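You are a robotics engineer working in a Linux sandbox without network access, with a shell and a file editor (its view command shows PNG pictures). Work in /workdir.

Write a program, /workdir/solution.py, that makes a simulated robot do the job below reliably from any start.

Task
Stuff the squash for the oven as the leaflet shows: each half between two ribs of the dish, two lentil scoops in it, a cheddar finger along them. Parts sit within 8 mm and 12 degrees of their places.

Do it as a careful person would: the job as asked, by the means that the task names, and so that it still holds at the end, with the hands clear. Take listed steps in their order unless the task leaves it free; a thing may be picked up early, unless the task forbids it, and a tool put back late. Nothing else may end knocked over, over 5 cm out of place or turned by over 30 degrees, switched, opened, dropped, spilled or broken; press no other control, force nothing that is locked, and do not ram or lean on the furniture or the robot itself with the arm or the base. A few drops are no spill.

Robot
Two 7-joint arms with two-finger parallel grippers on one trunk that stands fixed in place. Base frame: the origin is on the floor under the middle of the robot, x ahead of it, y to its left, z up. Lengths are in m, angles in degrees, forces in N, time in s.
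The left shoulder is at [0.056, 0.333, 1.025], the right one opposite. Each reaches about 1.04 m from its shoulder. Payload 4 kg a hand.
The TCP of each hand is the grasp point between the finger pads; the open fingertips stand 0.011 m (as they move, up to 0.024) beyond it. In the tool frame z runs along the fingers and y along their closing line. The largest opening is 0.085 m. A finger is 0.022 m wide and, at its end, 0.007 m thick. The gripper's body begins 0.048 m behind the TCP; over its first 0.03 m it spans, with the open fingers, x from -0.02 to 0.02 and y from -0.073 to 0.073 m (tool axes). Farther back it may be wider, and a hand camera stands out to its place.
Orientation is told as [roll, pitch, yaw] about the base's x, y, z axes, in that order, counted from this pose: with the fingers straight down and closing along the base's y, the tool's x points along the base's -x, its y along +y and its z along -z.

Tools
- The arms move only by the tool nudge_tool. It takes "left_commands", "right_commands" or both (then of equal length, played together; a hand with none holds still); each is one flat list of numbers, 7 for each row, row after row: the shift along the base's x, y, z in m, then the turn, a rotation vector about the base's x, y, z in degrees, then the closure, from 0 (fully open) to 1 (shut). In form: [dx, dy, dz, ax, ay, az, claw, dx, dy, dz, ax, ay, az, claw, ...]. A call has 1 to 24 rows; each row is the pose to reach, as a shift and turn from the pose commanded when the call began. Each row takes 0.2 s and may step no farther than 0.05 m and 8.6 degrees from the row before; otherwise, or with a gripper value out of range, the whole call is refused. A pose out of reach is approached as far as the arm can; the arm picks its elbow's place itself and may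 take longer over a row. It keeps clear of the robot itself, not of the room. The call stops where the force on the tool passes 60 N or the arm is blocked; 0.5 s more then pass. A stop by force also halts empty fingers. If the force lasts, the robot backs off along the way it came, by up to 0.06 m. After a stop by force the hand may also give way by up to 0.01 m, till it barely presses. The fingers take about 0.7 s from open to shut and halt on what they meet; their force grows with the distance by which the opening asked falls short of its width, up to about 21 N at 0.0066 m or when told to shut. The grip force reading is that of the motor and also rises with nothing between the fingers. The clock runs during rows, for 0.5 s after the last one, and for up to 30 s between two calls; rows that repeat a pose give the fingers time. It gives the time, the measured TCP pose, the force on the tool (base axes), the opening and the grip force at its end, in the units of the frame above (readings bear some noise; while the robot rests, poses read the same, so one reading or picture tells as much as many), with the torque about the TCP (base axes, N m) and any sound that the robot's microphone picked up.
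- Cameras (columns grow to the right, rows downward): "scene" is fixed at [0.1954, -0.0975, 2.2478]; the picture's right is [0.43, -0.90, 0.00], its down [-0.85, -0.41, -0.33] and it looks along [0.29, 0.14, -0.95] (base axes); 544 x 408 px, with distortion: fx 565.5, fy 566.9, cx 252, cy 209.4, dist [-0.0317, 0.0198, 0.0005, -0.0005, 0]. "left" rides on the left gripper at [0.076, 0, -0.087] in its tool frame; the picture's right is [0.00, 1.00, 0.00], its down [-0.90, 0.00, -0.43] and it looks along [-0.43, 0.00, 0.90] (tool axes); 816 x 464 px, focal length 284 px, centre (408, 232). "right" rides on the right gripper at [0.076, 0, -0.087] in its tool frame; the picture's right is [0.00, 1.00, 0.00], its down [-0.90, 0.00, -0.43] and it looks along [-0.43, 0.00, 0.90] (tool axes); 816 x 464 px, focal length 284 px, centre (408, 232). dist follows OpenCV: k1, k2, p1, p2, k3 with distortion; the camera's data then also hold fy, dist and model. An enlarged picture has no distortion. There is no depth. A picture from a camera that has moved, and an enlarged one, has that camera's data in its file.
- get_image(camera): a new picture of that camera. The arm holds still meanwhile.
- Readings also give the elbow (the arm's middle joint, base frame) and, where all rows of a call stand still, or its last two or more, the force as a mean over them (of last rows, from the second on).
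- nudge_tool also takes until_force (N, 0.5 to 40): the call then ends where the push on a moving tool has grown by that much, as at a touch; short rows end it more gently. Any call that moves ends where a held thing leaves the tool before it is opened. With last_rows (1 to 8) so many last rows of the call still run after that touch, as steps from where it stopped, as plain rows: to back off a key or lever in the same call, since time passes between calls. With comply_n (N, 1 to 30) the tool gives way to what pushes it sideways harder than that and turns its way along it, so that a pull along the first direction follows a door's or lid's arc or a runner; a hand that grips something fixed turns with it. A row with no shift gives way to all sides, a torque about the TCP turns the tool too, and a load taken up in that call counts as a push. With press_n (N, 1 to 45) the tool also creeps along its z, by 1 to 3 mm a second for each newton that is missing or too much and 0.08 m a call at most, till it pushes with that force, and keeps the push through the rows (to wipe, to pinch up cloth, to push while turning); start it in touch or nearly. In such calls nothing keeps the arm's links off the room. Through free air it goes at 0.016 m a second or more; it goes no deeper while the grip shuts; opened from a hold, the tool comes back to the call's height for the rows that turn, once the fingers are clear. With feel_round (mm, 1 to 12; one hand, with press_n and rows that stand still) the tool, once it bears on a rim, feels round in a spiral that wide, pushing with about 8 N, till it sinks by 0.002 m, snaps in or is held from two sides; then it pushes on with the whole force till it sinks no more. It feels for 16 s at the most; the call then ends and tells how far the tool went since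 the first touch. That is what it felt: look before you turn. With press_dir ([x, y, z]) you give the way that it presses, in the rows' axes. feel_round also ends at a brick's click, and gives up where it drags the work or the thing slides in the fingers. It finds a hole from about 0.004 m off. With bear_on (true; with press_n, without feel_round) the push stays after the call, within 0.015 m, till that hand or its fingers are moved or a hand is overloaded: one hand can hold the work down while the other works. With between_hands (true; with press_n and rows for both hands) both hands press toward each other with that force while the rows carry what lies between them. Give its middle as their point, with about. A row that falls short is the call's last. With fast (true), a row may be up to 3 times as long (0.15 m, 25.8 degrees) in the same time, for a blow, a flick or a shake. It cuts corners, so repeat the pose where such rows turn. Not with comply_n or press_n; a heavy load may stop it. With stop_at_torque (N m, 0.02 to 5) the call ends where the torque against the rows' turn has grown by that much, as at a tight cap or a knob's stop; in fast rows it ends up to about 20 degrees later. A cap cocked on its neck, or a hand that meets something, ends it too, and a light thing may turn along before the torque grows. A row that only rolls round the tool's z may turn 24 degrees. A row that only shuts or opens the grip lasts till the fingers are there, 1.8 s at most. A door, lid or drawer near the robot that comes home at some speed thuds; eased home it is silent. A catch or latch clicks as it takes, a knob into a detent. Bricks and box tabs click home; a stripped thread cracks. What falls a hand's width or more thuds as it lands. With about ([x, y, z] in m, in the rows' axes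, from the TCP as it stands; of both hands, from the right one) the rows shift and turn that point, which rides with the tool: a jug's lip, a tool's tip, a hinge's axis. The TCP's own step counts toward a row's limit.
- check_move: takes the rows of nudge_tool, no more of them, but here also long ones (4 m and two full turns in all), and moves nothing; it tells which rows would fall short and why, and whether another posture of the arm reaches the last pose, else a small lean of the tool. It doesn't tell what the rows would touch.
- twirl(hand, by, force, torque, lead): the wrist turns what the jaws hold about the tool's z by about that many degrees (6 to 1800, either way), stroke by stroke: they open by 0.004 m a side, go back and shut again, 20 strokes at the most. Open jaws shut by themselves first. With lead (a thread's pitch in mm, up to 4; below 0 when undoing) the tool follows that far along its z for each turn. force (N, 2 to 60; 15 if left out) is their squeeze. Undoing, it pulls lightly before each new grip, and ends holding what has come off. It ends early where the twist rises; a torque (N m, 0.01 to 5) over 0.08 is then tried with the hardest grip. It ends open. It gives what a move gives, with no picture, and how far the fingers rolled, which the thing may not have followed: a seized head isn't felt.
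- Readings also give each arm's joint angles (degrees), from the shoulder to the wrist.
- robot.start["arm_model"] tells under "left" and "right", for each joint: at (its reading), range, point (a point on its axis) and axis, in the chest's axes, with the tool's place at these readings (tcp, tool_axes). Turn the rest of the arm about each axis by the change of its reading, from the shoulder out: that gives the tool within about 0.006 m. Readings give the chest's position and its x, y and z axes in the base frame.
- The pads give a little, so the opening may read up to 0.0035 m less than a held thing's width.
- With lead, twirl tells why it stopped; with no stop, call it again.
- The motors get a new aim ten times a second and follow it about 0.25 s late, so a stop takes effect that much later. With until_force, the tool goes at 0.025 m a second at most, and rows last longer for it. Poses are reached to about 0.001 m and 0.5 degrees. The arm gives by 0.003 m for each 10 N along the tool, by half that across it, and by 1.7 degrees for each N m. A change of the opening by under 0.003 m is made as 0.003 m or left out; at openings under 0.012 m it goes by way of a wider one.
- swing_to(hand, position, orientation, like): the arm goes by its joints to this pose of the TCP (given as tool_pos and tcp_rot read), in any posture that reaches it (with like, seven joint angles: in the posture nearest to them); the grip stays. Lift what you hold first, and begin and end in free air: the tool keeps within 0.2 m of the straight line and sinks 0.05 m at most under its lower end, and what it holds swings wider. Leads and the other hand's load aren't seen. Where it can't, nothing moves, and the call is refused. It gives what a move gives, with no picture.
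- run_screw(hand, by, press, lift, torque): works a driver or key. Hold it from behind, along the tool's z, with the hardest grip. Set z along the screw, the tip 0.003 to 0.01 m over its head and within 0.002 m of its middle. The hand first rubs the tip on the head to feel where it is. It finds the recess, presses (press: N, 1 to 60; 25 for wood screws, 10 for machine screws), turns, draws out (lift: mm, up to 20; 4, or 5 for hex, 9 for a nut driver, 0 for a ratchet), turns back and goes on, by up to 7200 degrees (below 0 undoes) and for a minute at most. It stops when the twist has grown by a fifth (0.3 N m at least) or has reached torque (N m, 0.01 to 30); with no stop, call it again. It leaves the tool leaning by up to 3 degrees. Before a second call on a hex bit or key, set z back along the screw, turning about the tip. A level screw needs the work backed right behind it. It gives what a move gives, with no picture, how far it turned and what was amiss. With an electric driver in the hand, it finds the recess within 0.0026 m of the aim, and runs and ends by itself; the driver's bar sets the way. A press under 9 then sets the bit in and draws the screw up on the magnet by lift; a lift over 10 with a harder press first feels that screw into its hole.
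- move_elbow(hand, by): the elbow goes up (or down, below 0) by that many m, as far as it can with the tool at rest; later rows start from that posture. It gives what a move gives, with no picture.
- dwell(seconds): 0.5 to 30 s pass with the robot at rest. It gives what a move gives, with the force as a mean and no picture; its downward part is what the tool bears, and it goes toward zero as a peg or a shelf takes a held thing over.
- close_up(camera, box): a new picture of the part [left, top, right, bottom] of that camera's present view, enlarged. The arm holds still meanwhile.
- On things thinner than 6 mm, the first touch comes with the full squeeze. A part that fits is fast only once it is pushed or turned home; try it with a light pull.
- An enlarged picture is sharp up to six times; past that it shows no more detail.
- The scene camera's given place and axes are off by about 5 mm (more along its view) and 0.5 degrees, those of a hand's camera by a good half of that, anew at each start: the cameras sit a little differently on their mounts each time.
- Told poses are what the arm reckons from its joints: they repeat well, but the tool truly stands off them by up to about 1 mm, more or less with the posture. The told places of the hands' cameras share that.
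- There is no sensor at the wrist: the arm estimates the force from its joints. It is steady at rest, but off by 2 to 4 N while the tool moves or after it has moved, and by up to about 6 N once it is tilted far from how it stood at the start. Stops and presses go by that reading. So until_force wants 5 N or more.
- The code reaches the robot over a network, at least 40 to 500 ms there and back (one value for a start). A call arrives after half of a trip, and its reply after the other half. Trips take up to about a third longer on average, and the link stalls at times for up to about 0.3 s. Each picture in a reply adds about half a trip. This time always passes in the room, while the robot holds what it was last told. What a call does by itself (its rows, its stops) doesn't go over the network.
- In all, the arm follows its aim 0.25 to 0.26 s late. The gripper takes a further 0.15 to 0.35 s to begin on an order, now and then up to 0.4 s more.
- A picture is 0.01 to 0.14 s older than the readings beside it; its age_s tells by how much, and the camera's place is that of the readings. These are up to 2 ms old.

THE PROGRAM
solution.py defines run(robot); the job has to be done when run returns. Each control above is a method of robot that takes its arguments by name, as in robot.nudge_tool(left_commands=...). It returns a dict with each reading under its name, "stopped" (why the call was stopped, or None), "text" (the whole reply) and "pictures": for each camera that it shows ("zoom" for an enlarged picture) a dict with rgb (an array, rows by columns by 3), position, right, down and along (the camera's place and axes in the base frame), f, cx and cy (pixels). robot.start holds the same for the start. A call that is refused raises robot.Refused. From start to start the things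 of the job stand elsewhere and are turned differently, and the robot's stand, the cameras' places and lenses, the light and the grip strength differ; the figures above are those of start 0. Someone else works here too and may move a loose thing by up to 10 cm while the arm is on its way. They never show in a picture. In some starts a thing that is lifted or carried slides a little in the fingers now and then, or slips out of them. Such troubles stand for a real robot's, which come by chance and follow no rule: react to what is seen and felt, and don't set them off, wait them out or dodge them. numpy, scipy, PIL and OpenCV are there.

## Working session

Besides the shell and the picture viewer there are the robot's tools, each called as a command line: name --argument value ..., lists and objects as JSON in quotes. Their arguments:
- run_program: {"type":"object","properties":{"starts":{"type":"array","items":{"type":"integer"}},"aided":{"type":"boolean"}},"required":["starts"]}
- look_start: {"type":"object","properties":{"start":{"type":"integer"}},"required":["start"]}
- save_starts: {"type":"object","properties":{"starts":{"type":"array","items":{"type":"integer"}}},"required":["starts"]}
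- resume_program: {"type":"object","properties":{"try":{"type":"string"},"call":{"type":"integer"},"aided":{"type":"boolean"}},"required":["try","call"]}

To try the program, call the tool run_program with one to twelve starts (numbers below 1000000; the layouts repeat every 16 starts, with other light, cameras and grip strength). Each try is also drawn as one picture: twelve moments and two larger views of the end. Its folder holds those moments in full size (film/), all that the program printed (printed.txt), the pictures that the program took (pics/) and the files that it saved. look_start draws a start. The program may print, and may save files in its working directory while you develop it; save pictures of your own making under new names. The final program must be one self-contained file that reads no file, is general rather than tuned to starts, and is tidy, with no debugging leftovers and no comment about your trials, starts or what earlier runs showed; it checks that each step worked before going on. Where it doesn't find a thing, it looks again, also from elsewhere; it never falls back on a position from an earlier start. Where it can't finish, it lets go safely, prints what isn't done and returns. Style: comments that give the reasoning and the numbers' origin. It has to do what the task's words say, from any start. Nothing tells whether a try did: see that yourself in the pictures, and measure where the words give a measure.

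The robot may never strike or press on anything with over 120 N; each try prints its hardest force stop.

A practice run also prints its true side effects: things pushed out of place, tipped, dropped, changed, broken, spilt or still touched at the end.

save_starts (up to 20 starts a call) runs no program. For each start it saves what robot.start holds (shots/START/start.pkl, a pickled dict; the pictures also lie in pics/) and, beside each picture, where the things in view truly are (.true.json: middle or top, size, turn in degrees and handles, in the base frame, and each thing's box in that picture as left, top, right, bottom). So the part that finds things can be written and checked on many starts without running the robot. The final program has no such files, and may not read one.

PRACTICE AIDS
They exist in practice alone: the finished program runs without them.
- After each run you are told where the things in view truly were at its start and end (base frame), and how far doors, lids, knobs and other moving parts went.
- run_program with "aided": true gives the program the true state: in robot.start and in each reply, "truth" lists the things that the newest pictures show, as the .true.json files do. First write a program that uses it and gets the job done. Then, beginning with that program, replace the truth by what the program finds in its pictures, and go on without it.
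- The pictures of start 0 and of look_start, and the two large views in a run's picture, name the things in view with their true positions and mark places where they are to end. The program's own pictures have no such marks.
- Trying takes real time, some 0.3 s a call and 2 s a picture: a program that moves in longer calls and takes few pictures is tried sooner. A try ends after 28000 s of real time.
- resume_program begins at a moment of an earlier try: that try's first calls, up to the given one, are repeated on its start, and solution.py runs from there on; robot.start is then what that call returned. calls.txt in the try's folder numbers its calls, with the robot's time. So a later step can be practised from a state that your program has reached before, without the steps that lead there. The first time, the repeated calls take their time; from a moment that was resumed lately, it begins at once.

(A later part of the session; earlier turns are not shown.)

```bash
cd /workdir && sed -n 520,1100p dev/main.py
```

```text
    def stage(self):
        """The first kind in the leaflet's order that isn't all in place."""
        return next((kind for kind in PARTS if self.open_places(kind)), None)

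    def lift(self, points, obstacles, margin):
        """By how much the points must rise to pass 0.001 over the obstacles, and over the leaflet,
        whose foot stands 0.12 behind the dish's middle and which leans back by over 30 degrees."""
        leaflet = self.level + (self.area.local(points)[:, 0] - 0.115) / 0.6
        surface = np.max([leaflet] + [obstacle.surface(points, margin) for obstacle in obstacles], 0)
        return max(0, (surface + 0.001 - points[:, 2]).max())


# ----------------------------------------------------------------------------------- moving

class Hand:
    """One arm with its gripper and camera. Moves tell whether they arrived."""

    def __init__(self, robot, side):
        self.robot, self.side, self.reply = robot, side, robot.start
        self.sign = 1 if side == 'left' else -1
        self.opening, self.resting = FULL_OPENING, False
        self.mount, self.white = CAMERA, None

    def reading(self, name):
        return self.reply[f'{self.side}_{name}']

    @property
    def pos(self):
        return np.array(self.reading('tool_pos'), float)

    @property
    def rot(self):
        return Rot.from_euler('xyz', self.reading('tcp_rot'), degrees=True) * DOWN

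    def play(self, poses, **options):
        for first in range(0, len(poses), 24):
            part = poses[first:first + 24]
            here, back = self.pos, self.rot.inv()
            rows = [float(value) for pos, rot in part for value in
                    (*(pos - here), *(rot * back).as_rotvec(degrees=True), 1 - self.opening / FULL_OPENING)]
            try:
                self.reply = self.robot.nudge_tool(**{f'{self.side}_commands': rows}, **options)
            except self.robot.Refused as refusal:
                print(f'The {self.side} arm refused a move: {refusal}')
                return False
            pos, rot = part[-1]
            if (self.reply['stopped'] or np.linalg.norm(pos - self.pos) > 0.005
                    or np.degrees((rot * self.rot.inv()).magnitude()) > 3):
                return False
        return True

    def move(self, *waypoints, step=0.035, **options):
        """Straight lines in rows well within the allowed 0.05 and 8.6 degrees, and one to settle."""
        self.resting = False
        poses = [(self.pos, self.rot)]
        for pos, rot in waypoints:
            start, start_rot = poses[-1]
            shift, swing = np.asarray(pos) - start, (rot * start_rot.inv()).as_rotvec()
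            count = int(np.ceil(max(np.linalg.norm(shift) / step, np.degrees(np.linalg.norm(swing)) / 5.5)))
            poses += [(start + shift * i / count, Rot.from_rotvec(swing * i / count) * start_rot)
                      for i in range(1, count + 1)]
        return self.play(poses[1:] + poses[-1:], **options)

    def rise(self, height, step=0.02):
        return self.pos[2] > height - 0.002 or self.move((np.r_[self.pos[:2], height], self.rot), step=step)

    def travel(self, pos, rot, height, opening=None):
        """Up to the height, across and down. The fingers change only once they are clear."""
        if not self.rise(height):
            return False
        self.opening = opening or self.opening
        return self.move((np.r_[pos[:2], max(pos[2], height)], rot), (pos, rot))

    def lower(self, pos, rot):
        """Straight down, ending at a touch (8 N, twice the reading's error). Gives the way left."""
        if np.linalg.norm((pos - self.pos)[:2]) > 0.002:
            self.move((np.r_[pos[:2], max(pos[2], self.pos[2])], rot), step=0.01)
        self.move((pos, rot), step=0.005, until_force=8)
        return np.linalg.norm(pos - self.pos)

    def grip(self, opening):
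        self.opening = min(opening, FULL_OPENING)
        return self.play([(self.pos, self.rot)] * 3)

    def holds(self):
        return self.reading('finger_force') > 0.8 and self.reading('finger_gap') > self.opening + 0.0004

    def take_hold(self, width):
        """Grip gently: 0.0066 under the width gives 21 N, so 0.0027 gives about 8. With less
        than 0.002 the gripper doesn't hold steady, so then it opens and tries narrower."""
        wide, ask = self.opening, width - 0.0027
        for _ in range(4):
            self.grip(ask)
            gap = self.reading('finger_gap')
            if self.holds() and ask + 0.0017 < gap < width + 0.002:
                return True
            self.grip(wide)
            if gap > width:   # something else is between the fingers as well
                return False
            ask = gap - 0.0025
        return False

    def reaches(self, pos, rot):
        """By the arm model the wrist is 0.3095 behind the TCP, on 0.734 of arm from the shoulder."""
        return np.linalg.norm(pos - rot.apply([0, 0, 0.3095]) - [0.06, self.sign * 0.333, 1.025]) < 0.72

    def flip(self):
        """Half a turn, toward the middle of the last joint's range. The camera is then on the
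        far side, where leaning the fingers outward makes it look straight down."""
        axis = self.robot.start['arm_model'][self.side]['axis'][6]
        quarter = turn(-90 * np.copysign(1, self.reading('joint angles')[6] * axis[2]))
        self.move((self.pos, quarter * self.rot), (self.pos, quarter * quarter * self.rot))

    def rest(self):
        """Out to its own side, clear of the other arm, and unwound if its joints have drifted."""
        if self.resting:
            return
        pos, rot = np.array([0.5, self.sign * 0.55, 1.05]), attitude(0, 10)
        if not self.travel(pos, rot, 0.95, FULL_OPENING) or max(np.abs(self.reading('joint angles')[:5:2])) > 90:
            try:
                self.reply = self.robot.swing_to(
                    hand=self.side, position=pos.tolist(), like=[0, 30, 0, 90, 0, 50, 0],
                    orientation=(rot * DOWN.inv()).as_euler('xyz', degrees=True).tolist())
            except self.robot.Refused as refusal:
                print(f'The {self.side} arm refused to unwind: {refusal}')
        self.resting = True

    def picture(self):
        return self.robot.get_image(camera=self.side)['pictures'][self.side]

    def view(self, picture, masked=True):
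        gap = min(self.reading('finger_gap'), FULL_OPENING)
        blocks = [self.pos + self.rot.apply(block) for block in gripper_blocks(gap)]
        return View(picture, self.pos + self.rot.apply(self.mount), self.white, blocks if masked else ())

    def look(self):
        return self.view(self.picture())

    def calibrate(self):
        """The camera sits some mm off its told place; where it sees the open pads tells by how much."""
        picture = self.picture()
        self.white = white_of(picture['rgb'])
        view, pos, rot = self.view(picture, masked=False), self.pos, self.rot
        guesses = [Thing(PADS, pos + rot.apply([x, 0, z]), rot) for x in (-0.004, 0.004) for z in (-0.008, 0, 0.008)]
        pads = max((fit(guess, [view], height=0.03, spin=0.1) for guess in guesses), key=lambda thing: thing.match)
        pads = fit(pads, [view], height=0.03, spin=0.1, reach=0.002)
        error = rot.inv().apply(pads.pos - pos)
        if pads.match < 0.55 or np.linalg.norm(error) > 0.02:
            return False
        self.mount = self.mount - error
        return True


# --------------------------------------------------------------------------------- the work

LEANS = (-10, 0, 10, 20, 30, 38, 55)   # all at which palm and camera stay clear of the board
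LET_GO = 0.009                         # how much wider the fingers open; more would hit a neighbour
ROUNDS = 30                            # surveys at most; four are needed when nothing goes amiss


@dataclass
class Grasp:
    hand: Hand
    heading: float
    lean: float
    end_lean: float       # the lean that brings the thing nearest to upright
    offset: np.ndarray    # the thing's middle in the tool frame
    width: float
    opening: float
    direct: bool          # whether the part can go straight to its place in this grasp

    def pose(self, pos, heading=None):
        rot = attitude(self.heading if heading is None else heading, self.lean)
        return pos - rot.apply(self.offset), rot


class Cook:
    def __init__(self, robot):
        self.left, self.right = Hand(robot, 'left'), Hand(robot, 'right')
        self.hand = self.left
        self.scene = Scene()
        self.missed = []   # things with the grasp that failed on them, to try another next time

    @property
    def safe_height(self):
        """For the TCP: the fingertips then clear a stuffed half, 0.054 high, by 0.02."""
        return self.scene.level + 0.10

    def use(self, hand):
        """Only one arm is over the board at a time."""
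        (self.right if hand is self.left else self.left).rest()
        self.hand = hand
        return hand

    def prepare(self):
        for hand in (self.right, self.left):
            hand.flip()
        for hand in (self.right, self.left):
            self.use(hand)
            # From here the camera sees the cloth and the dish, and the pads against the floor.
            for x, y in ((0.44, 0.0), (0.41, -0.06), (0.48, 0.05)):
                hand.travel(np.array([x, hand.sign * y, 1.05]), attitude(0, 30), self.safe_height)
                if hand.calibrate():
                    break

    def look_down(self, hand, spot, height):
        """A view from right above the spot; at this lean the camera is 0.045 ahead of the TCP."""
        pos = np.r_[spot[0] - 0.06, spot[1], self.scene.level + height]
        self.use(hand).travel(pos, attitude(0, 18), self.safe_height, FULL_OPENING)
        return hand.look()

    def dish_views(self):
        """Ever farther views in which to seek the dish."""
        yield self.look_down(self.hand, self.scene.dish.pos, 0.16) if self.scene.dish else self.hand.look()
        for y in (0.05, -0.05, -0.3, 0.3):
            yield self.look_down(self.left if y > 0 else self.right, [0.62, y], 0.3)

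    def survey(self, again):
        """Find the dish and every part anew; the second time in a row, from other points."""
        scene = self.scene
        overview = next((view for view in self.dish_views() if scene.locate_dish(view)), None)
        if overview is None:
            return False
        scene.things = [thing for thing in scene.things if scene.in_dish(thing)]
        views = [overview]
        for hand in sorted((self.left, self.right), key=lambda hand: hand is not self.hand):
            for y, height in ((0.17, 0.15), (0.29, 0.15), (0.41, 0.15)) if again else ((0.25, 0.23),):
                views.append(self.look_down(hand, scene.area.pos + [0, hand.sign * y, 0], height))
                scene.update(views[-1])
        if again or any(scene.in_dish(thing) for thing in scene.things):
            slots = []
            for seat in scene.places(HALF)[::-self.hand.sign]:
                slots.append(self.look_down(self.hand, seat.pos, 0.10))
                scene.update(slots[-1])
            scene.things = distinct([scene.examine(thing, slots) if scene.in_dish(thing) and not scene.covered(thing)
                                     else thing for thing in scene.things])
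            views = slots + views
        if scene.stage():
            scene.search(scene.stage(), views)
        return True

    def misses(self, thing):
        return [grasp for other, grasp in self.missed if other.kind is thing.kind and other.off(thing) < 0.01]

    def next_job(self, kind):
        """A part and its place (None: the board). Strays in the dish come first, then the parts
        nearest to it, so that none is carried over another. They fill the dish from the far
        end; the cheddar, which lies on both sides, goes to the slots in the order it lies in."""
        scene = self.scene

        def across(thing):
            return scene.dish.local(thing.pos)[1]

        placed = [scene.occupant(place) for place in scene.places(kind)]
        loose = [thing for thing in scene.of(kind) if thing not in placed]
        places = sorted(scene.open_places(kind), key=across)
        free = sorted((thing for thing in loose if len(self.misses(thing)) < 4 and not scene.covered(thing)),
                      key=lambda thing: 0.2 * len(self.misses(thing)) - thing.match)[:len(places)]
        for thing in sorted(free, key=lambda thing: scene.dish.outside(thing.pos)):
            clear = [place for place in places
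                     if all(other.outside(place.points).min() > 0 for other in loose if other is not thing)]
            if scene.in_dish(thing):
                return thing, min(clear, key=thing.off, default=None)
            if kind is CHEDDAR and clear == places:
                return thing, places[sorted(free, key=across).index(thing)]
            if clear:
                return thing, max(clear, key=lambda p: (round(abs(across(p) - across(thing)), 2), p.pos[0]))
        return None

    def ways(self, thing):
        """The headings and leans in which a thing can be gripped: with the width to grip, the lean
        that stands it up, and the tilt left then. A cheddar on its edge is turned by its ends."""
        kind, askew = thing.kind, thing.tilt > ASKEW
        step = {HALF: 180, SCOOP: 15, CHEDDAR: 90}[kind]
        for heading in np.arange(-180, 181, step) + (0 if kind is SCOOP else thing.yaw):
            if abs(heading) > 105:   # farther round, the wrist would be beyond the thing
                continue
            usual = not askew and (kind is SCOOP or abs(fold(heading - thing.yaw)) < 45)
            width = kind.width if usual or kind is HALF else np.ptp(turn(-heading).apply(thing.points)[:, 1])
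            up = turn(-heading).apply(thing.rot.apply(UP))
            pitch = np.degrees(np.arctan2(up[0], up[2])) if askew else 0
            for lean in sorted({*kind.leans, *LEANS}):
                end_lean = np.clip(lean + pitch, LEANS[0], LEANS[-1])
                tilt_left = np.degrees(np.arccos(np.clip(turn(lean - end_lean, 'y').apply(up)[2], -1, 1)))
                yield heading, lean, width, end_lean, tilt_left, usual and lean in kind.leans

    def grasps(self, thing, place):
        """Every grasp that has room, with a cost. The costs rank what is given up first where it
        is tight: heading, then lean and opening, then depth, and last the margin for the fingers."""
        scene, kind = self.scene, thing.kind
        obstacles = [scene.dish] + [other for other in scene.things if other is not thing and other.off(thing) < 0.15]
        waist = thing.at((kind.waist - kind.height / 2) * UP)
        lowest, top = max(thing.bottom, scene.level) + kind.low, thing.top
        for heading, lean, width, end_lean, tilt_left, direct in self.ways(thing):
            rot, direct = attitude(heading, lean), direct and place is not None
            tcp = partial(grip_point, waist, heading=heading, lean=lean, gap=width)
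            for spare, margin in product((0.014, 0.009, 0.006), (0.004, 0.001, -0.002)):
                fingers = rot.apply(gripper_points(round(width, 3), round(width + spare, 3)))
                level = lowest + scene.lift(tcp(lowest) + fingers, obstacles, margin)
                if level > lowest:
                    level += scene.lift(tcp(level) + fingers, obstacles, margin)
                if level > top - 0.0035 or width + spare > FULL_OPENING:
                    continue
                # A grip that ends above the waist only just holds: it needs steep fingers, and no turn.
                weak = level > waist[2]
                cost = abs(heading) / 90 + 200 * (level - lowest) + 150 * (0.014 - spare) + 500 * (0.004 - margin)
                cost += 800 * (level - waist[2]) + abs(lean) / 20 if weak else 0
                if direct:
                    cost += 0.6 * kind.leans.index(lean)
                else:
                    cost += 3 + (thing.tilt if weak else tilt_left) / 15 + abs(lean - kind.leans[0]) / 200
                offset, let_go_lean = rot.inv().apply(thing.pos - tcp(level)), lean if weak else end_lean
                for hand in (self.left, self.right):
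                    yield cost, Grasp(hand, heading, lean, let_go_lean, offset, width, width + spare, direct)

    def plan(self, thing, place):
        """The cheapest grasp within reach: best with the hand on that side, and unlike any that failed."""
        missed, beside = self.misses(thing), thing.pos[1] - self.scene.area.pos[1]

        def price(option):
            cost, grasp = option
            hand = grasp.hand
            failures = sum(abs(old.heading - grasp.heading) + abs(old.lean - grasp.lean) < 20 for old in missed if old)
            return (cost + failures + 10 * max(0, -hand.sign * beside) + 0.2 * (hand is not self.hand)
                    + 0.3 * (grasp.heading * hand.sign > 0))

        for _, grasp in sorted(self.grasps(thing, place), key=price):
            poses = [grasp.pose(thing.pos + 0.07 * UP)] + ([grasp.pose(place.pos, place.yaw)] if grasp.direct else [])
            if all(grasp.hand.reaches(*pose) for pose in poses):
                return grasp
        return None

    def inspect(self, thing):
        """Look at a part from above, and from three sides too unless it plainly lies flat on the
        board. Gives it as it is now (None if it has gone) and the view from above."""
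        scene = self.scene
        hand = self.hand if scene.in_dish(thing) else self.left if thing.pos[1] > scene.area.pos[1] else self.right
        above = self.look_down(hand, thing.pos, 0.10)
        scene.update(above)
        thing = min((other for other in scene.of(thing.kind) if other.off(thing) < 0.025), key=thing.off, default=None)
        if thing and (scene.in_dish(thing) or thing.match < 0.95 or thing.kind is SCOOP and above.smooth(thing)):
            sides = [self.look_down(hand, thing.pos + [x, y, 0], 0.10) for x, y in ((0, 0.08), (-0.07, 0), (0, -0.08))]
            scene.things.remove(thing)
            thing = scene.examine(thing, [above] + sides)
            scene.things.append(thing)
        return thing, above

    def pick(self, sought, place):
        """Grip a part. Gives the grasp and the part as it was gripped, or None."""
        scene = self.scene
        thing, above = self.inspect(sought)
        grasp = self.plan(thing, place) if thing else None
        self.missed.append((thing or sought, grasp))   # until it is in the hand
        if grasp is None:
            return None
        # A last look with the fingers 0.012 over all that is near, in case it has just been moved.
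        hand, (pos, rot) = self.use(grasp.hand), grasp.pose(thing.pos)
        tops = [other.top for other in scene.things + [scene.dish] if other.outside(thing.pos) < 0.045]
        tips = (pos + rot.apply(gripper_points(grasp.width)))[:, 2].min()
        pos = pos + (max(tops) + 0.012 - tips) * UP
        if not hand.travel(pos, rot, max(self.safe_height, pos[2]), grasp.opening):
            return None
        near = hand.look()
        close, both = fit(thing, [near]), fit(thing, [above, near], height=0.01)
        if not grasp.direct:   # the views from all round told its pose better than this one can
            close = replace(thing, match=close.match + 0.2)
        if close.match < 0.4 or close.off(thing) > 0.008:
            return None
        if thing.tilt < 1 and abs(thing.bottom - scene.level) < 0.002 and abs(both.bottom - scene.level) < 0.005:
            scene.levels.append(both.bottom - 0.0005)   # each part on the board tells its height anew
            scene.level = np.median(scene.levels)
            close.pos[2] = scene.level + thing.kind.height / 2
        if thing.kind is not SCOOP:
            grasp.heading += fold(close.yaw - thing.yaw)
        if hand.lower(*grasp.pose(close.pos)) > (0.003 if grasp.direct else 0.006) or not hand.take_hold(grasp.width):
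            return None
        scene.things.remove(thing)
        self.missed.pop()
        return grasp, close

    def sight(self, place, view):
        """Find what a held part is to go on, in the same view as the part: errors then cancel."""
        if place.kind is HALF:
            return self.scene.locate_dish(view)
        half = min(self.scene.of(HALF), key=place.off)
        again = fit(half, [view])
        if again.match > 0.6:
            half.pos, half.rot = again.pos, again.rot
        return again.match > 0.6

    def deliver(self, grasp, held, place):
        """Carry a part (held is its pose in the tool frame) to its place, and let it down there."""
        scene, hand, kind = self.scene, grasp.hand, held.kind
        pos, rot = grasp.pose(place.pos, place.yaw)
        if not hand.move((np.r_[pos[:2], hand.pos[2]], rot), step=0.025):
            return False
        fingers, floor = gripper_points(grasp.width, grasp.width + LET_GO), 0
        for lowered in (False, True):
            view = hand.look()
            if not (hand.holds() and (self.sight(place, view) or lowered)):
                return False
            place = min(scene.places(kind), key=place.off)
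            # It may have slid in the fingers. Too little of a scoop shows to tell its height.
            expected = Thing(kind, hand.pos + hand.rot.apply(held.pos), hand.rot * held.rot)
            seen, slid = fit(expected, [view]), fit(expected, [view], height=0.01)
            if kind is not SCOOP and slid.pos[2] < seen.pos[2] - 0.003:
                seen = slid
            if seen.match > 0.4:   # sideways, the pads centre it better than a picture does
                held = Thing(kind, hand.rot.inv().apply(seen.pos - hand.pos) * [1, 0, 1], hand.rot.inv() * seen.rot)
            skew = 0 if kind is SCOOP else fold(place.yaw - replace(held, rot=hand.rot * held.rot).yaw)
            rot = turn(skew) * hand.rot
            pos = place.pos + 0.001 * UP - rot.apply(held.pos)
            # The hollow is too narrow for the fingers, so a scoop is let go just over the rim.
            obstacles = [thing for thing in scene.things if thing.off(place) < 0.12] + [scene.dish]
            pos[2] = max(pos[2] + scene.lift(pos + rot.apply(fingers), obstacles, 0.001), floor)
            if np.linalg.norm(pos - hand.pos) > 0.0012 and hand.lower(pos, rot) > 0.012:
                return False
            if hand.pos[2] > pos[2] + 0.002:   # it touched down early: take the push off it again
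                floor = hand.pos[2] + 0.002
        return True

    def lay_aside(self, grasp, held):
        """Put a held part down on a free spot of the board, turned as near to upright as the hand
        can; from there it falls level. The board's middle line is 0.022 before that of the dish."""
        scene, hand = self.scene, grasp.hand
        carry, rot = attitude(0, grasp.lean), attitude(0, grasp.end_lean)
        part = rot.apply(held.points)
        shape = np.r_[part, rot.apply(gripper_points(min(grasp.width + LET_GO, FULL_OPENING)))]
        shape = shape[shape[:, 2] < shape[:, 2].min() + 0.05]
        spots = [scene.area.at([x - 0.022, side * y, 0]) - part.mean(0)
                 for x in (0, -0.04, 0.03) for side in (1, -1) for y in np.arange(0.19, 0.35, 0.015)]
        spots = [np.r_[spot[:2], scene.level + 0.002 - shape[:, 2].min()] for spot in spots]

        def merit(pos):
            room = min(thing.outside(pos + shape).min() for thing in scene.things + [scene.dish])
            return hand.reaches(pos, rot), min(room, 0.015) - 0.03 * np.linalg.norm(pos - hand.pos)

        pos = max(spots, key=merit)
        over = np.r_[pos[:2], hand.pos[2]]
        # It is turned only over the spot if the arm can do that, so that a slip ends on the board.
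        if hand.move((over, carry if hand.reaches(over, carry) else rot), (over, rot), step=0.025) or hand.holds():
            hand.lower(pos, rot)
        hand.grip(grasp.width + LET_GO)

    def transfer(self, thing, place):
        """Move one part, and tell whether it was then seen to sit in its place."""
        scene, kind = self.scene, thing.kind
        picked = self.pick(thing, place)
        if picked is None:
            return False
        grasp, part = picked
        hand = grasp.hand
        held = Thing(kind, hand.rot.inv().apply(part.pos - hand.pos), hand.rot.inv() * part.rot)
        # Carried low, so that it doesn't fall far: 0.011 over the tallest thing.
        tallest = max(other.top for other in scene.things + [scene.dish])
        height = hand.pos[2] + max(tallest + 0.011 - part.bottom, 0.02)
        if not (hand.rise(height, step=0.012) and hand.holds() and grasp.direct and self.deliver(grasp, held, place)):
            if hand.holds():
                hand.rise(height, step=0.012)
                self.lay_aside(grasp, held)
            return False
        hand.grip(grasp.width + LET_GO)
        place = min(scene.places(kind), key=place.off)
        scene.things.append(replace(place))
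        view = self.look_down(hand, min(scene.places(HALF), key=place.off).pos, 0.10)
        scene.locate_dish(view)
        scene.update(view)
        return scene.occupant(min(scene.places(kind), key=place.off)) is not None

    def work(self):
        """Survey, then move parts until a step of the leaflet is through or something is amiss."""
        self.prepare()
        idle = 0
        for _ in range(ROUNDS):
            if not self.survey(again=idle > 0) or self.scene.stage() is None:
                return
            kind = self.scene.stage()
            job = self.next_job(kind)
            idle = 0 if job else idle + 1
            if idle > 1:
                return
            while job and self.transfer(*job) and self.scene.stage() is kind:
                job = self.next_job(kind)


def run(robot):
    cook = Cook(robot)
    cook.work()
    for hand in (cook.hand, cook.left, cook.right):
        hand.rest()
    scene = cook.scene
    if scene.dish is None:
        print('Nothing is done: the dish was not found.')
        return
    undone = [f'{len(scene.open_places(kind))} x {kind.name}' for kind in PARTS if scene.open_places(kind)]
    print('Not in place: ' + ', '.join(undone) if undone else 'All three halves are stuffed.')
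```

```bash
cd /workdir && cat dev/log.py && echo ------- && cat dev/stress.py && echo ------- && cat dev/lg.sh dev/pl.py dev/show.py && ls; ls tries 2>/dev/null | tail -20
```

```text
# ---------------------------------------------------------------- development only
import pickle, time, traceback
_LOG = {'out': [], 'lines': [], 'n': 0, 't': 0}
def _fmt(w):
    if isinstance(w, Thing):
        s = '<%s %.1f %.1f %.1f y%.1f t%.0f m%.2f s%.2f' % (w.kind.name.split()[-1][:5], *(w.pos * 1000), w.yaw, w.tilt, w.match, w.seen)
        T = [t for t in _LOG.get('truth') or [] if w.kind.name.split()[-1] in t['name'] and 'plate' not in t['name']]
        if T:
            t = min(T, key=lambda t: np.linalg.norm(np.array(t['centre'][:2]) - w.pos[:2]))
            d = 1000 * (w.pos - t['centre'])
            s += ' err %.1f %.1f %.1f' % tuple(d) + ('' if w.kind is SCOOP else ' %.1f' % fold(w.yaw - t['yaw'] - 90)) + (' TILT%d' % t['tilt'] if t['tilt'] > 2 else '')
        return s + '>'
    if isinstance(w, Grasp): return '[%s h%.0f l%.0f>%.0f w%.1f o%.0f %s off%s]' % (w.hand.side, w.heading, w.lean, w.end_lean, w.width * 1000, w.opening * 1000, 'direct' if w.direct else 'ASIDE', _fmt(w.offset))
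    if isinstance(w, np.ndarray): return str(np.round(w * (1000 if abs(w).max() < 2 else 1), 1).tolist())
    if isinstance(w, (tuple, list)): return ' '.join(_fmt(x) for x in w if not isinstance(x, View))
    return ('%.4g' % w) if isinstance(w, float) else str(w)
def note(*words):
    _LOG['lines'].append('%d %.0fs ' % (_LOG['n'], _LOG['t']) + ' '.join(_fmt(w) for w in words))
def _wrap(cls, name, after):
    f = getattr(cls, name)
    def g(s, *a, **k):
        r = f(s, *a, **k); after(s, r, *a, **k); return r
    setattr(cls, name, g)
_wrap(Hand, 'play', lambda s, r, poses, **k: r or note('stopped', s.side, str(s.reply['stopped'])[:60], s.reading('wrist_force'), poses[-1][0] - s.pos, np.array(s.reading('joint angles'))))
_wrap(Hand, 'take_hold', lambda s, r, w: note('grip' if r else 'NOGRIP', w, s.opening, s.reading('finger_gap'), s.reading('finger_force')))
_wrap(Hand, 'calibrate', lambda s, r: note('calibrate', s.side, r, s.mount - CAMERA, s.white.round()))
_wrap(Cook, 'survey', lambda s, r, again: note('survey', again, s.scene.dish, *s.scene.things))
_wrap(Cook, 'inspect', lambda s, r, t: note('inspect', r[0]))
_wrap(Cook, 'plan', lambda s, r, t, p: note('plan' if r else 'NOPLAN', r))
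_wrap(Cook, 'pick', lambda s, r, t, p: note('picked', r[1]) if r else note('NOPICK'))
_wrap(Cook, 'deliver', lambda s, r, g, h, p: r or note('NODELIVER'))
_wrap(Cook, 'lay_aside', lambda s, r, g, h: note('LAID', g.hand.pos))
_wrap(Cook, 'transfer', lambda s, r, t, p: note('done' if r else 'TROUBLE', *[x for x in s.scene.things if r and x.off(p) < 0.03]))
_wrap(Scene, 'examine', lambda s, r, g, v: (r.tilt > 3 or r.match < 0.7) and note('examined', r))
class _Log:
    def __init__(s, robot):
        s.r = robot; s.start = robot.start; s.Refused = robot.Refused
        _LOG['out'].append(dict({k: v for k, v in robot.start.items() if k != 'pictures'}, call='start', args={}))
    def __getattr__(s, k):
        f = getattr(s.r, k)
        def g(**kw):
            r = f(**kw); q = dict(r); q['call'] = k; q['args'] = kw; _LOG['out'].append(q)
            _LOG['n'] += 1; _LOG['t'] = r.get('time', _LOG['t'])
            if r.get('pictures'): _LOG['truth'] = r.get('truth')
            if k == 'swing_to': note('SWING')
            return {a: b for a, b in r.items() if a != 'truth'}
        return g
_run = run
def run(robot):
    try: _run(_Log(robot))
    except Exception:
        note(traceback.format_exc()); print(traceback.format_exc()[-600:])
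    finally:
        pickle.dump(_LOG['out'], open('out.pkl', 'wb')); open('log.txt', 'w').write('\n'.join(_LOG['lines']) + '\n')
        T = {}
        for r in _LOG['out'][-12:]:
            for t in r.get('truth') or []: T[tuple(t['centre'])] = t['tilt'] if t['name'].split()[-1] in ('half', 'scoop', 'finger') else 0
        print('calls', _LOG['n'], 'troubles', sum('TROUBLE' in l for l in _LOG['lines']), 'drops', _LOG.get('drops', 0), 'max tilt', max(T.values(), default=None))
-------


# ---------------------------------------------------------------- stress test: lets go of parts on purpose
ROUNDS = 30
_P = {0.056: 0.45, 0.031: 0.4, 0.028: 0.5}
_get = _Log.__getattr__
def _stress(s, k):
    g = _get(s, k)
    if k != 'nudge_tool': return g
    def h(**kw):
        if 'rng' not in _LOG: _LOG['rng'] = np.random.default_rng(int(abs(s.start['right_joint angles'][0] * 1000 + s.start['left_tool_pos'][1] * 1e5)))
        rng = _LOG['rng']
        side = 'left' if 'left_commands' in kw else 'right'; rows = np.array(kw[side + '_commands']).reshape(-1, 7)
        last = next(r for r in _LOG['out'][::-1] if side + '_finger_force' in r); gap = last[side + '_finger_gap']
        if last[side + '_finger_force'] > 0.8 and np.linalg.norm(rows[-1, :2]) > 0.09 and rng.random() < _P[min(_P, key=lambda w: abs(w - gap))] and _LOG.get('drops', 0) < 7:
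            n = len(rows); k0 = int(rng.uniform(0.25, 0.9) * n)
            rows[k0:, 6] -= 0.1; rows = rows[:k0 + 3]
            r = g(**{side + '_commands': rows.ravel().tolist()}); r['stopped'] = 'FAKE DROP'; _LOG['drops'] = _LOG.get('drops', 0) + 1
            note('FAKE', gap, k0, n); return r
        return g(**kw)
    return h
_Log.__getattr__ = _stress
-------
#!/bin/bash
# lg.sh run a b : compact log
awk -v a=$2 -v b=$3 '$1>=a && $1<=b' runs/$1/log.txt | grep -v -E "calibrate|examined" | sed -E 's/^([0-9]+ [0-9]+s survey [A-Za-z]+ <dish [0-9.-]+ [0-9.-]+).*/\1/; s/ off\[.*\]\]/]/; s/ s[01]\.[0-9]+//g; s/^([0-9]+) [0-9]+s/\1/; s/^([0-9]+ done).*/\1/' | cut -c1-${4:-130} | grep -v -E "^[0-9]+ (TROUBLE|picked|NOPICK)"
"""plan() on a scene taken from the truth of a recorded picture: pl.py run call"""
import sys,time; sys.path.insert(0,'/workdir/dev')
from rp import *
o=pickle.load(open('/workdir/runs/%s/out.pkl'%sys.argv[1],'rb')); n=int(sys.argv[2])
f=[f for f in views('/workdir/runs/%s/out.pkl'%sys.argv[1]) if f['n']<=n][-1]
c=Cook(FakeRobot(o[0])); T=truths(f); sc=c.scene; sc.dish=sc.area=next(t for t in T if t.kind is DISH); sc.things=[t for t in T if t.kind is not DISH]
for t in sc.things:
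    if t.tt>9: t.rot=turn(float(sys.argv[3]) if len(sys.argv)>3 else t.yaw)*turn(t.tt,'x')
for t in sc.things:
    t0=time.time(); g=c.plan(t,sc.places(t.kind)[1])
    if g:
        pos,rot=g.pose(t.pos); low=(pos+rot.apply(gripper_points(g.width)))[:,2].min()
        print(t.kind.name,t.pos.round(3),t.tt,g.hand.side,round(g.heading),g.lean,round(g.end_lean),round(g.width,4),round(g.opening,4),g.direct,(g.offset*1000).round(1),'low %.1f'%(1000*(low-t.pos[2])),'%.1fs'%(time.time()-t0))
    else: print(t.kind.name,t.pos.round(3),None)
import sys; sys.path.insert(0,'/workdir/dev')
from rp import *
ims=[]
for a in sys.argv[1:]:
    run,n=a.split(':'); f=[f for f in views('/workdir/runs/%s/out.pkl'%run) if f['n']==int(n)][0]; v=f['mk']()
    m=(np.dstack([v.maps[SCOOP],v.maps[HALF],v.maps[CHEDDAR]])*(0.5+0.5*v.clear[...,None])*255).astype(np.uint8)
    im=f['pic']['rgb'].copy()
    for t in truths(f): draw(m,v,t,(255,255,255))
    cv2.putText(im,a,(5,20),0,0.6,(255,0,255),2); ims+=[im,m]
save(mosaic(ims,2))
dev
pics
runs
shots
solution.py
start0
```

```bash
cd /workdir && cat dev/replay.py dev/ghost.py dev/rp.py dev/light.py
```

```text
"""replay.py run call : feeds the recorded replies to the run's own solution.py up to a call, leaves `cook`"""
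import sys,pickle,numpy as np
def replay(run,n,src=None):
    O=pickle.load(open('/workdir/runs/%s/out.pkl'%run,'rb'))
    code=open(src or '/workdir/runs/%s/solution.py'%run).read().split('# ---------------------------------------------------------------- development only')[0]
    import types; m=types.ModuleType('sol'); sys.modules['sol']=m; exec(code,m.__dict__)
    class Stop(Exception): pass
    class R:
        start=O[0]; Refused=RuntimeError; i=0
        def __getattr__(s,k):
            def g(**kw):
                if R.i>=n: raise Stop
                R.i+=1; r=dict(O[R.i]); assert r['call']==k,(R.i,k,r['call'])
                if k=='nudge_tool':
                    key=[a for a in kw if a.endswith('commands')][0]
                    if len(r['args'][key])!=len(kw[key]) or abs(r['args'][key][-1]-kw[key][-1])>0.05: r['stopped']=r['stopped'] or 'FAKE DROP'
                return r
            return g
    cook=m.Cook(R())
    try: cook.work()
    except Stop: pass
    return m,cook,O
"""ghost.py src prefix...: replays runs; after every Scene.update lists things that match no truth"""
import sys,glob,pickle,types,numpy as np
from multiprocessing import Pool
def one(path):
    O=pickle.load(open(path,'rb')); out=[]
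    m=types.ModuleType('sol'); sys.modules['sol']=m; exec(open(sys.argv[1]).read(),m.__dict__)
    class Stop(Exception): pass
    class R:
        start=O[0]; Refused=RuntimeError; i=0
        def __getattr__(s,k):
            def g(**kw):
                R.i+=1
                if R.i>=len(O) or O[R.i]['call']!=k or set(O[R.i]['args'])!=set(kw): raise Stop
                return O[R.i]
            return g
    up=m.Scene.update; known=[]; n=[0]
    def update(s,v):
        old=list(s.things); up(s,v); n[0]+=1
        T=O[R.i]['truth']
        for t in s.things:
            if t in old: continue
            c=[np.linalg.norm(np.array(x['centre'])-t.pos) for x in T if t.kind.name.split()[-1]==x['name'].split()[-1]]
            if not c or min(c)>0.012 or (t.tilt>9 and max(x['tilt'] for x in T if x['name'].split()[-1] in('half','scoop','finger'))<3):
                out.append('%s %d %s %s t%.0f m%.2f s%.2f off %.0f'%(path.split('/')[-2],R.i,t.kind.name,(1000*(t.pos-[*s.dish.pos[:2],s.level])).round(),t.tilt,t.match,t.seen,1000*min(c,default=1)))
    m.Scene.update=update
    cook=m.Cook(R())
    try: cook.work()
    except Stop: pass
    return out+['%s replayed %d of %d, %d updates'%(path.split('/')[-2],R.i,len(O),n[0])]
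if __name__=='__main__':
    with Pool(2,maxtasksperchild=1) as P:
        for o in P.imap(one,sorted(sum([glob.glob('/workdir/runs/%s*/out.pkl'%a) for a in sys.argv[2:]],[]))): print('\n'.join(o),flush=True)
"""replay helpers: build Views from an out.pkl with the program's own code"""
import sys, os, pickle; sys.path.insert(0,'/workdir/dev')
import numpy as np, cv2
from util import save, mosaic
import main as M
from main import *
class FakeRobot:
    def __init__(s, start): s.start = start
def views(path):
    o = pickle.load(open(path, 'rb')); fr = FakeRobot(o[0]); hands = {s: M.Hand(fr, s) for s in ('left', 'right')}
    out = []; done = set()
    for n, r in enumerate(o):
        if 'left_tool_pos' in r:
            for h in hands.values(): h.reply = r
        if r['call'] == 'get_image':
            side = r['args']['camera']
            if side not in hands: continue
            h = hands[side]; pic = r['pictures'][side]
            if side not in done:
                h.picture = lambda pic=pic: pic
                if h.calibrate(): done.add(side); h.white = h.white * eval(os.environ.get('WB', '1'))
            pos, rot = h.pos, h.rot
            out.append(dict(n=n, side=side, pic=pic, mk=(lambda h=h, pic=pic, reply=h.reply: (setattr(h, 'reply', reply), h.view(pic))[1]), pos=pos, rot=rot, gap=h.reading('finger_gap'), force=h.reading('finger_force'), truth=r.get('truth')))
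    return out
KEY = {'half': M.HALF, 'scoop': M.SCOOP, 'finger': M.CHEDDAR, 'dish': M.DISH}
def truths(f):
    out = []
    for t in f['truth'] or []:
        k = KEY.get(t['name'].split()[-1])
        if k is None: continue
        z = t['centre'][2]
        th = M.Thing(k, np.array([*t['centre'][:2], z]), M.turn(M.fold(t['yaw'] + 90))); th.tt = t['tilt']; out.append(th)
    return out
def draw(im, view, thing, col=(0, 255, 0), S=1):
    for cloud in thing.kind.clouds:
        uv = (view.project(thing.at(cloud)) + 0.5) * S - 0.5
        cv2.polylines(im, [cv2.convexHull(np.round(uv * 16).astype(np.int32))], True, col, 1, cv2.LINE_AA, shift=4)
def crop(im, view, pos, r=0.07, size=400):
    c = view.project(np.asarray(pos)[None])[0]; h = max(r * view.f / view.depth(np.asarray(pos)[None])[0], 10)
    A = np.array([[size / 2 / h, 0, size / 2 - c[0] * size / 2 / h], [0, size / 2 / h, size / 2 - c[1] * size / 2 / h]])
    return cv2.warpAffine(im, A, (size, size), flags=cv2.INTER_CUBIC)
import sys,glob,pickle; sys.path.insert(0,'/workdir/dev')
import numpy as np,cv2
from main import white_of
R=[]
def stats(rgb):
    g=rgb.astype(np.float32); y=g.mean(2)
    hp=y-cv2.GaussianBlur(y,(0,0),1.0); noise=np.median(abs(hp))
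    gx=np.hypot(cv2.Sobel(y,cv2.CV_32F,1,0),cv2.Sobel(y,cv2.CV_32F,0,1)); y2=cv2.GaussianBlur(y,(0,0),1.5)
    g2=np.hypot(cv2.Sobel(y2,cv2.CV_32F,1,0),cv2.Sobel(y2,cv2.CV_32F,0,1)); m=g2>np.percentile(g2,98)
    return np.median(y),np.percentile(y,97),(g.max(2)>250).mean(),noise,np.median(gx[m]/g2[m])
for d in sorted(glob.glob('/workdir/shots/*'),key=lambda d:int(d.split('/')[-1])):
    s=pickle.load(open(d+'/start.pkl','rb'))
    for side in ('left','right'):
        rgb=s['pictures'][side]['rgb']; w=white_of(rgb); sc=white_of(s['pictures']['scene']['rgb'])
        R.append((int(d.split('/')[-1]),side=='right',w[1],w[0]/w[1],w[2]/w[1],*stats(rgb),sc[1],sc[0]/sc[1],sc[2]/sc[1],s['pictures'][side]['f']))
A=np.array(R); np.set_printoptions(suppress=True,linewidth=170,precision=3)
for k,n in enumerate(['white','r/g','b/g','median','p97','clip','noise','sharp','scene white','scene r/g','scene b/g','f'],2):
    for side in (0,1):
        B=A[A[:,1]==side]; o=np.argsort(B[:,k]); old=B[B[:,0]<16][:,k]
        if side and n.startswith('scene'): continue
        print('%-11s %s old %.3f-%.3f  low %s %s  high %s %s'%(n,'LR'[side],old.min(),old.max(),B[o[:3],0].astype(int),B[o[:3],k],B[o[-3:],0].astype(int),B[o[-3:],k]))
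```

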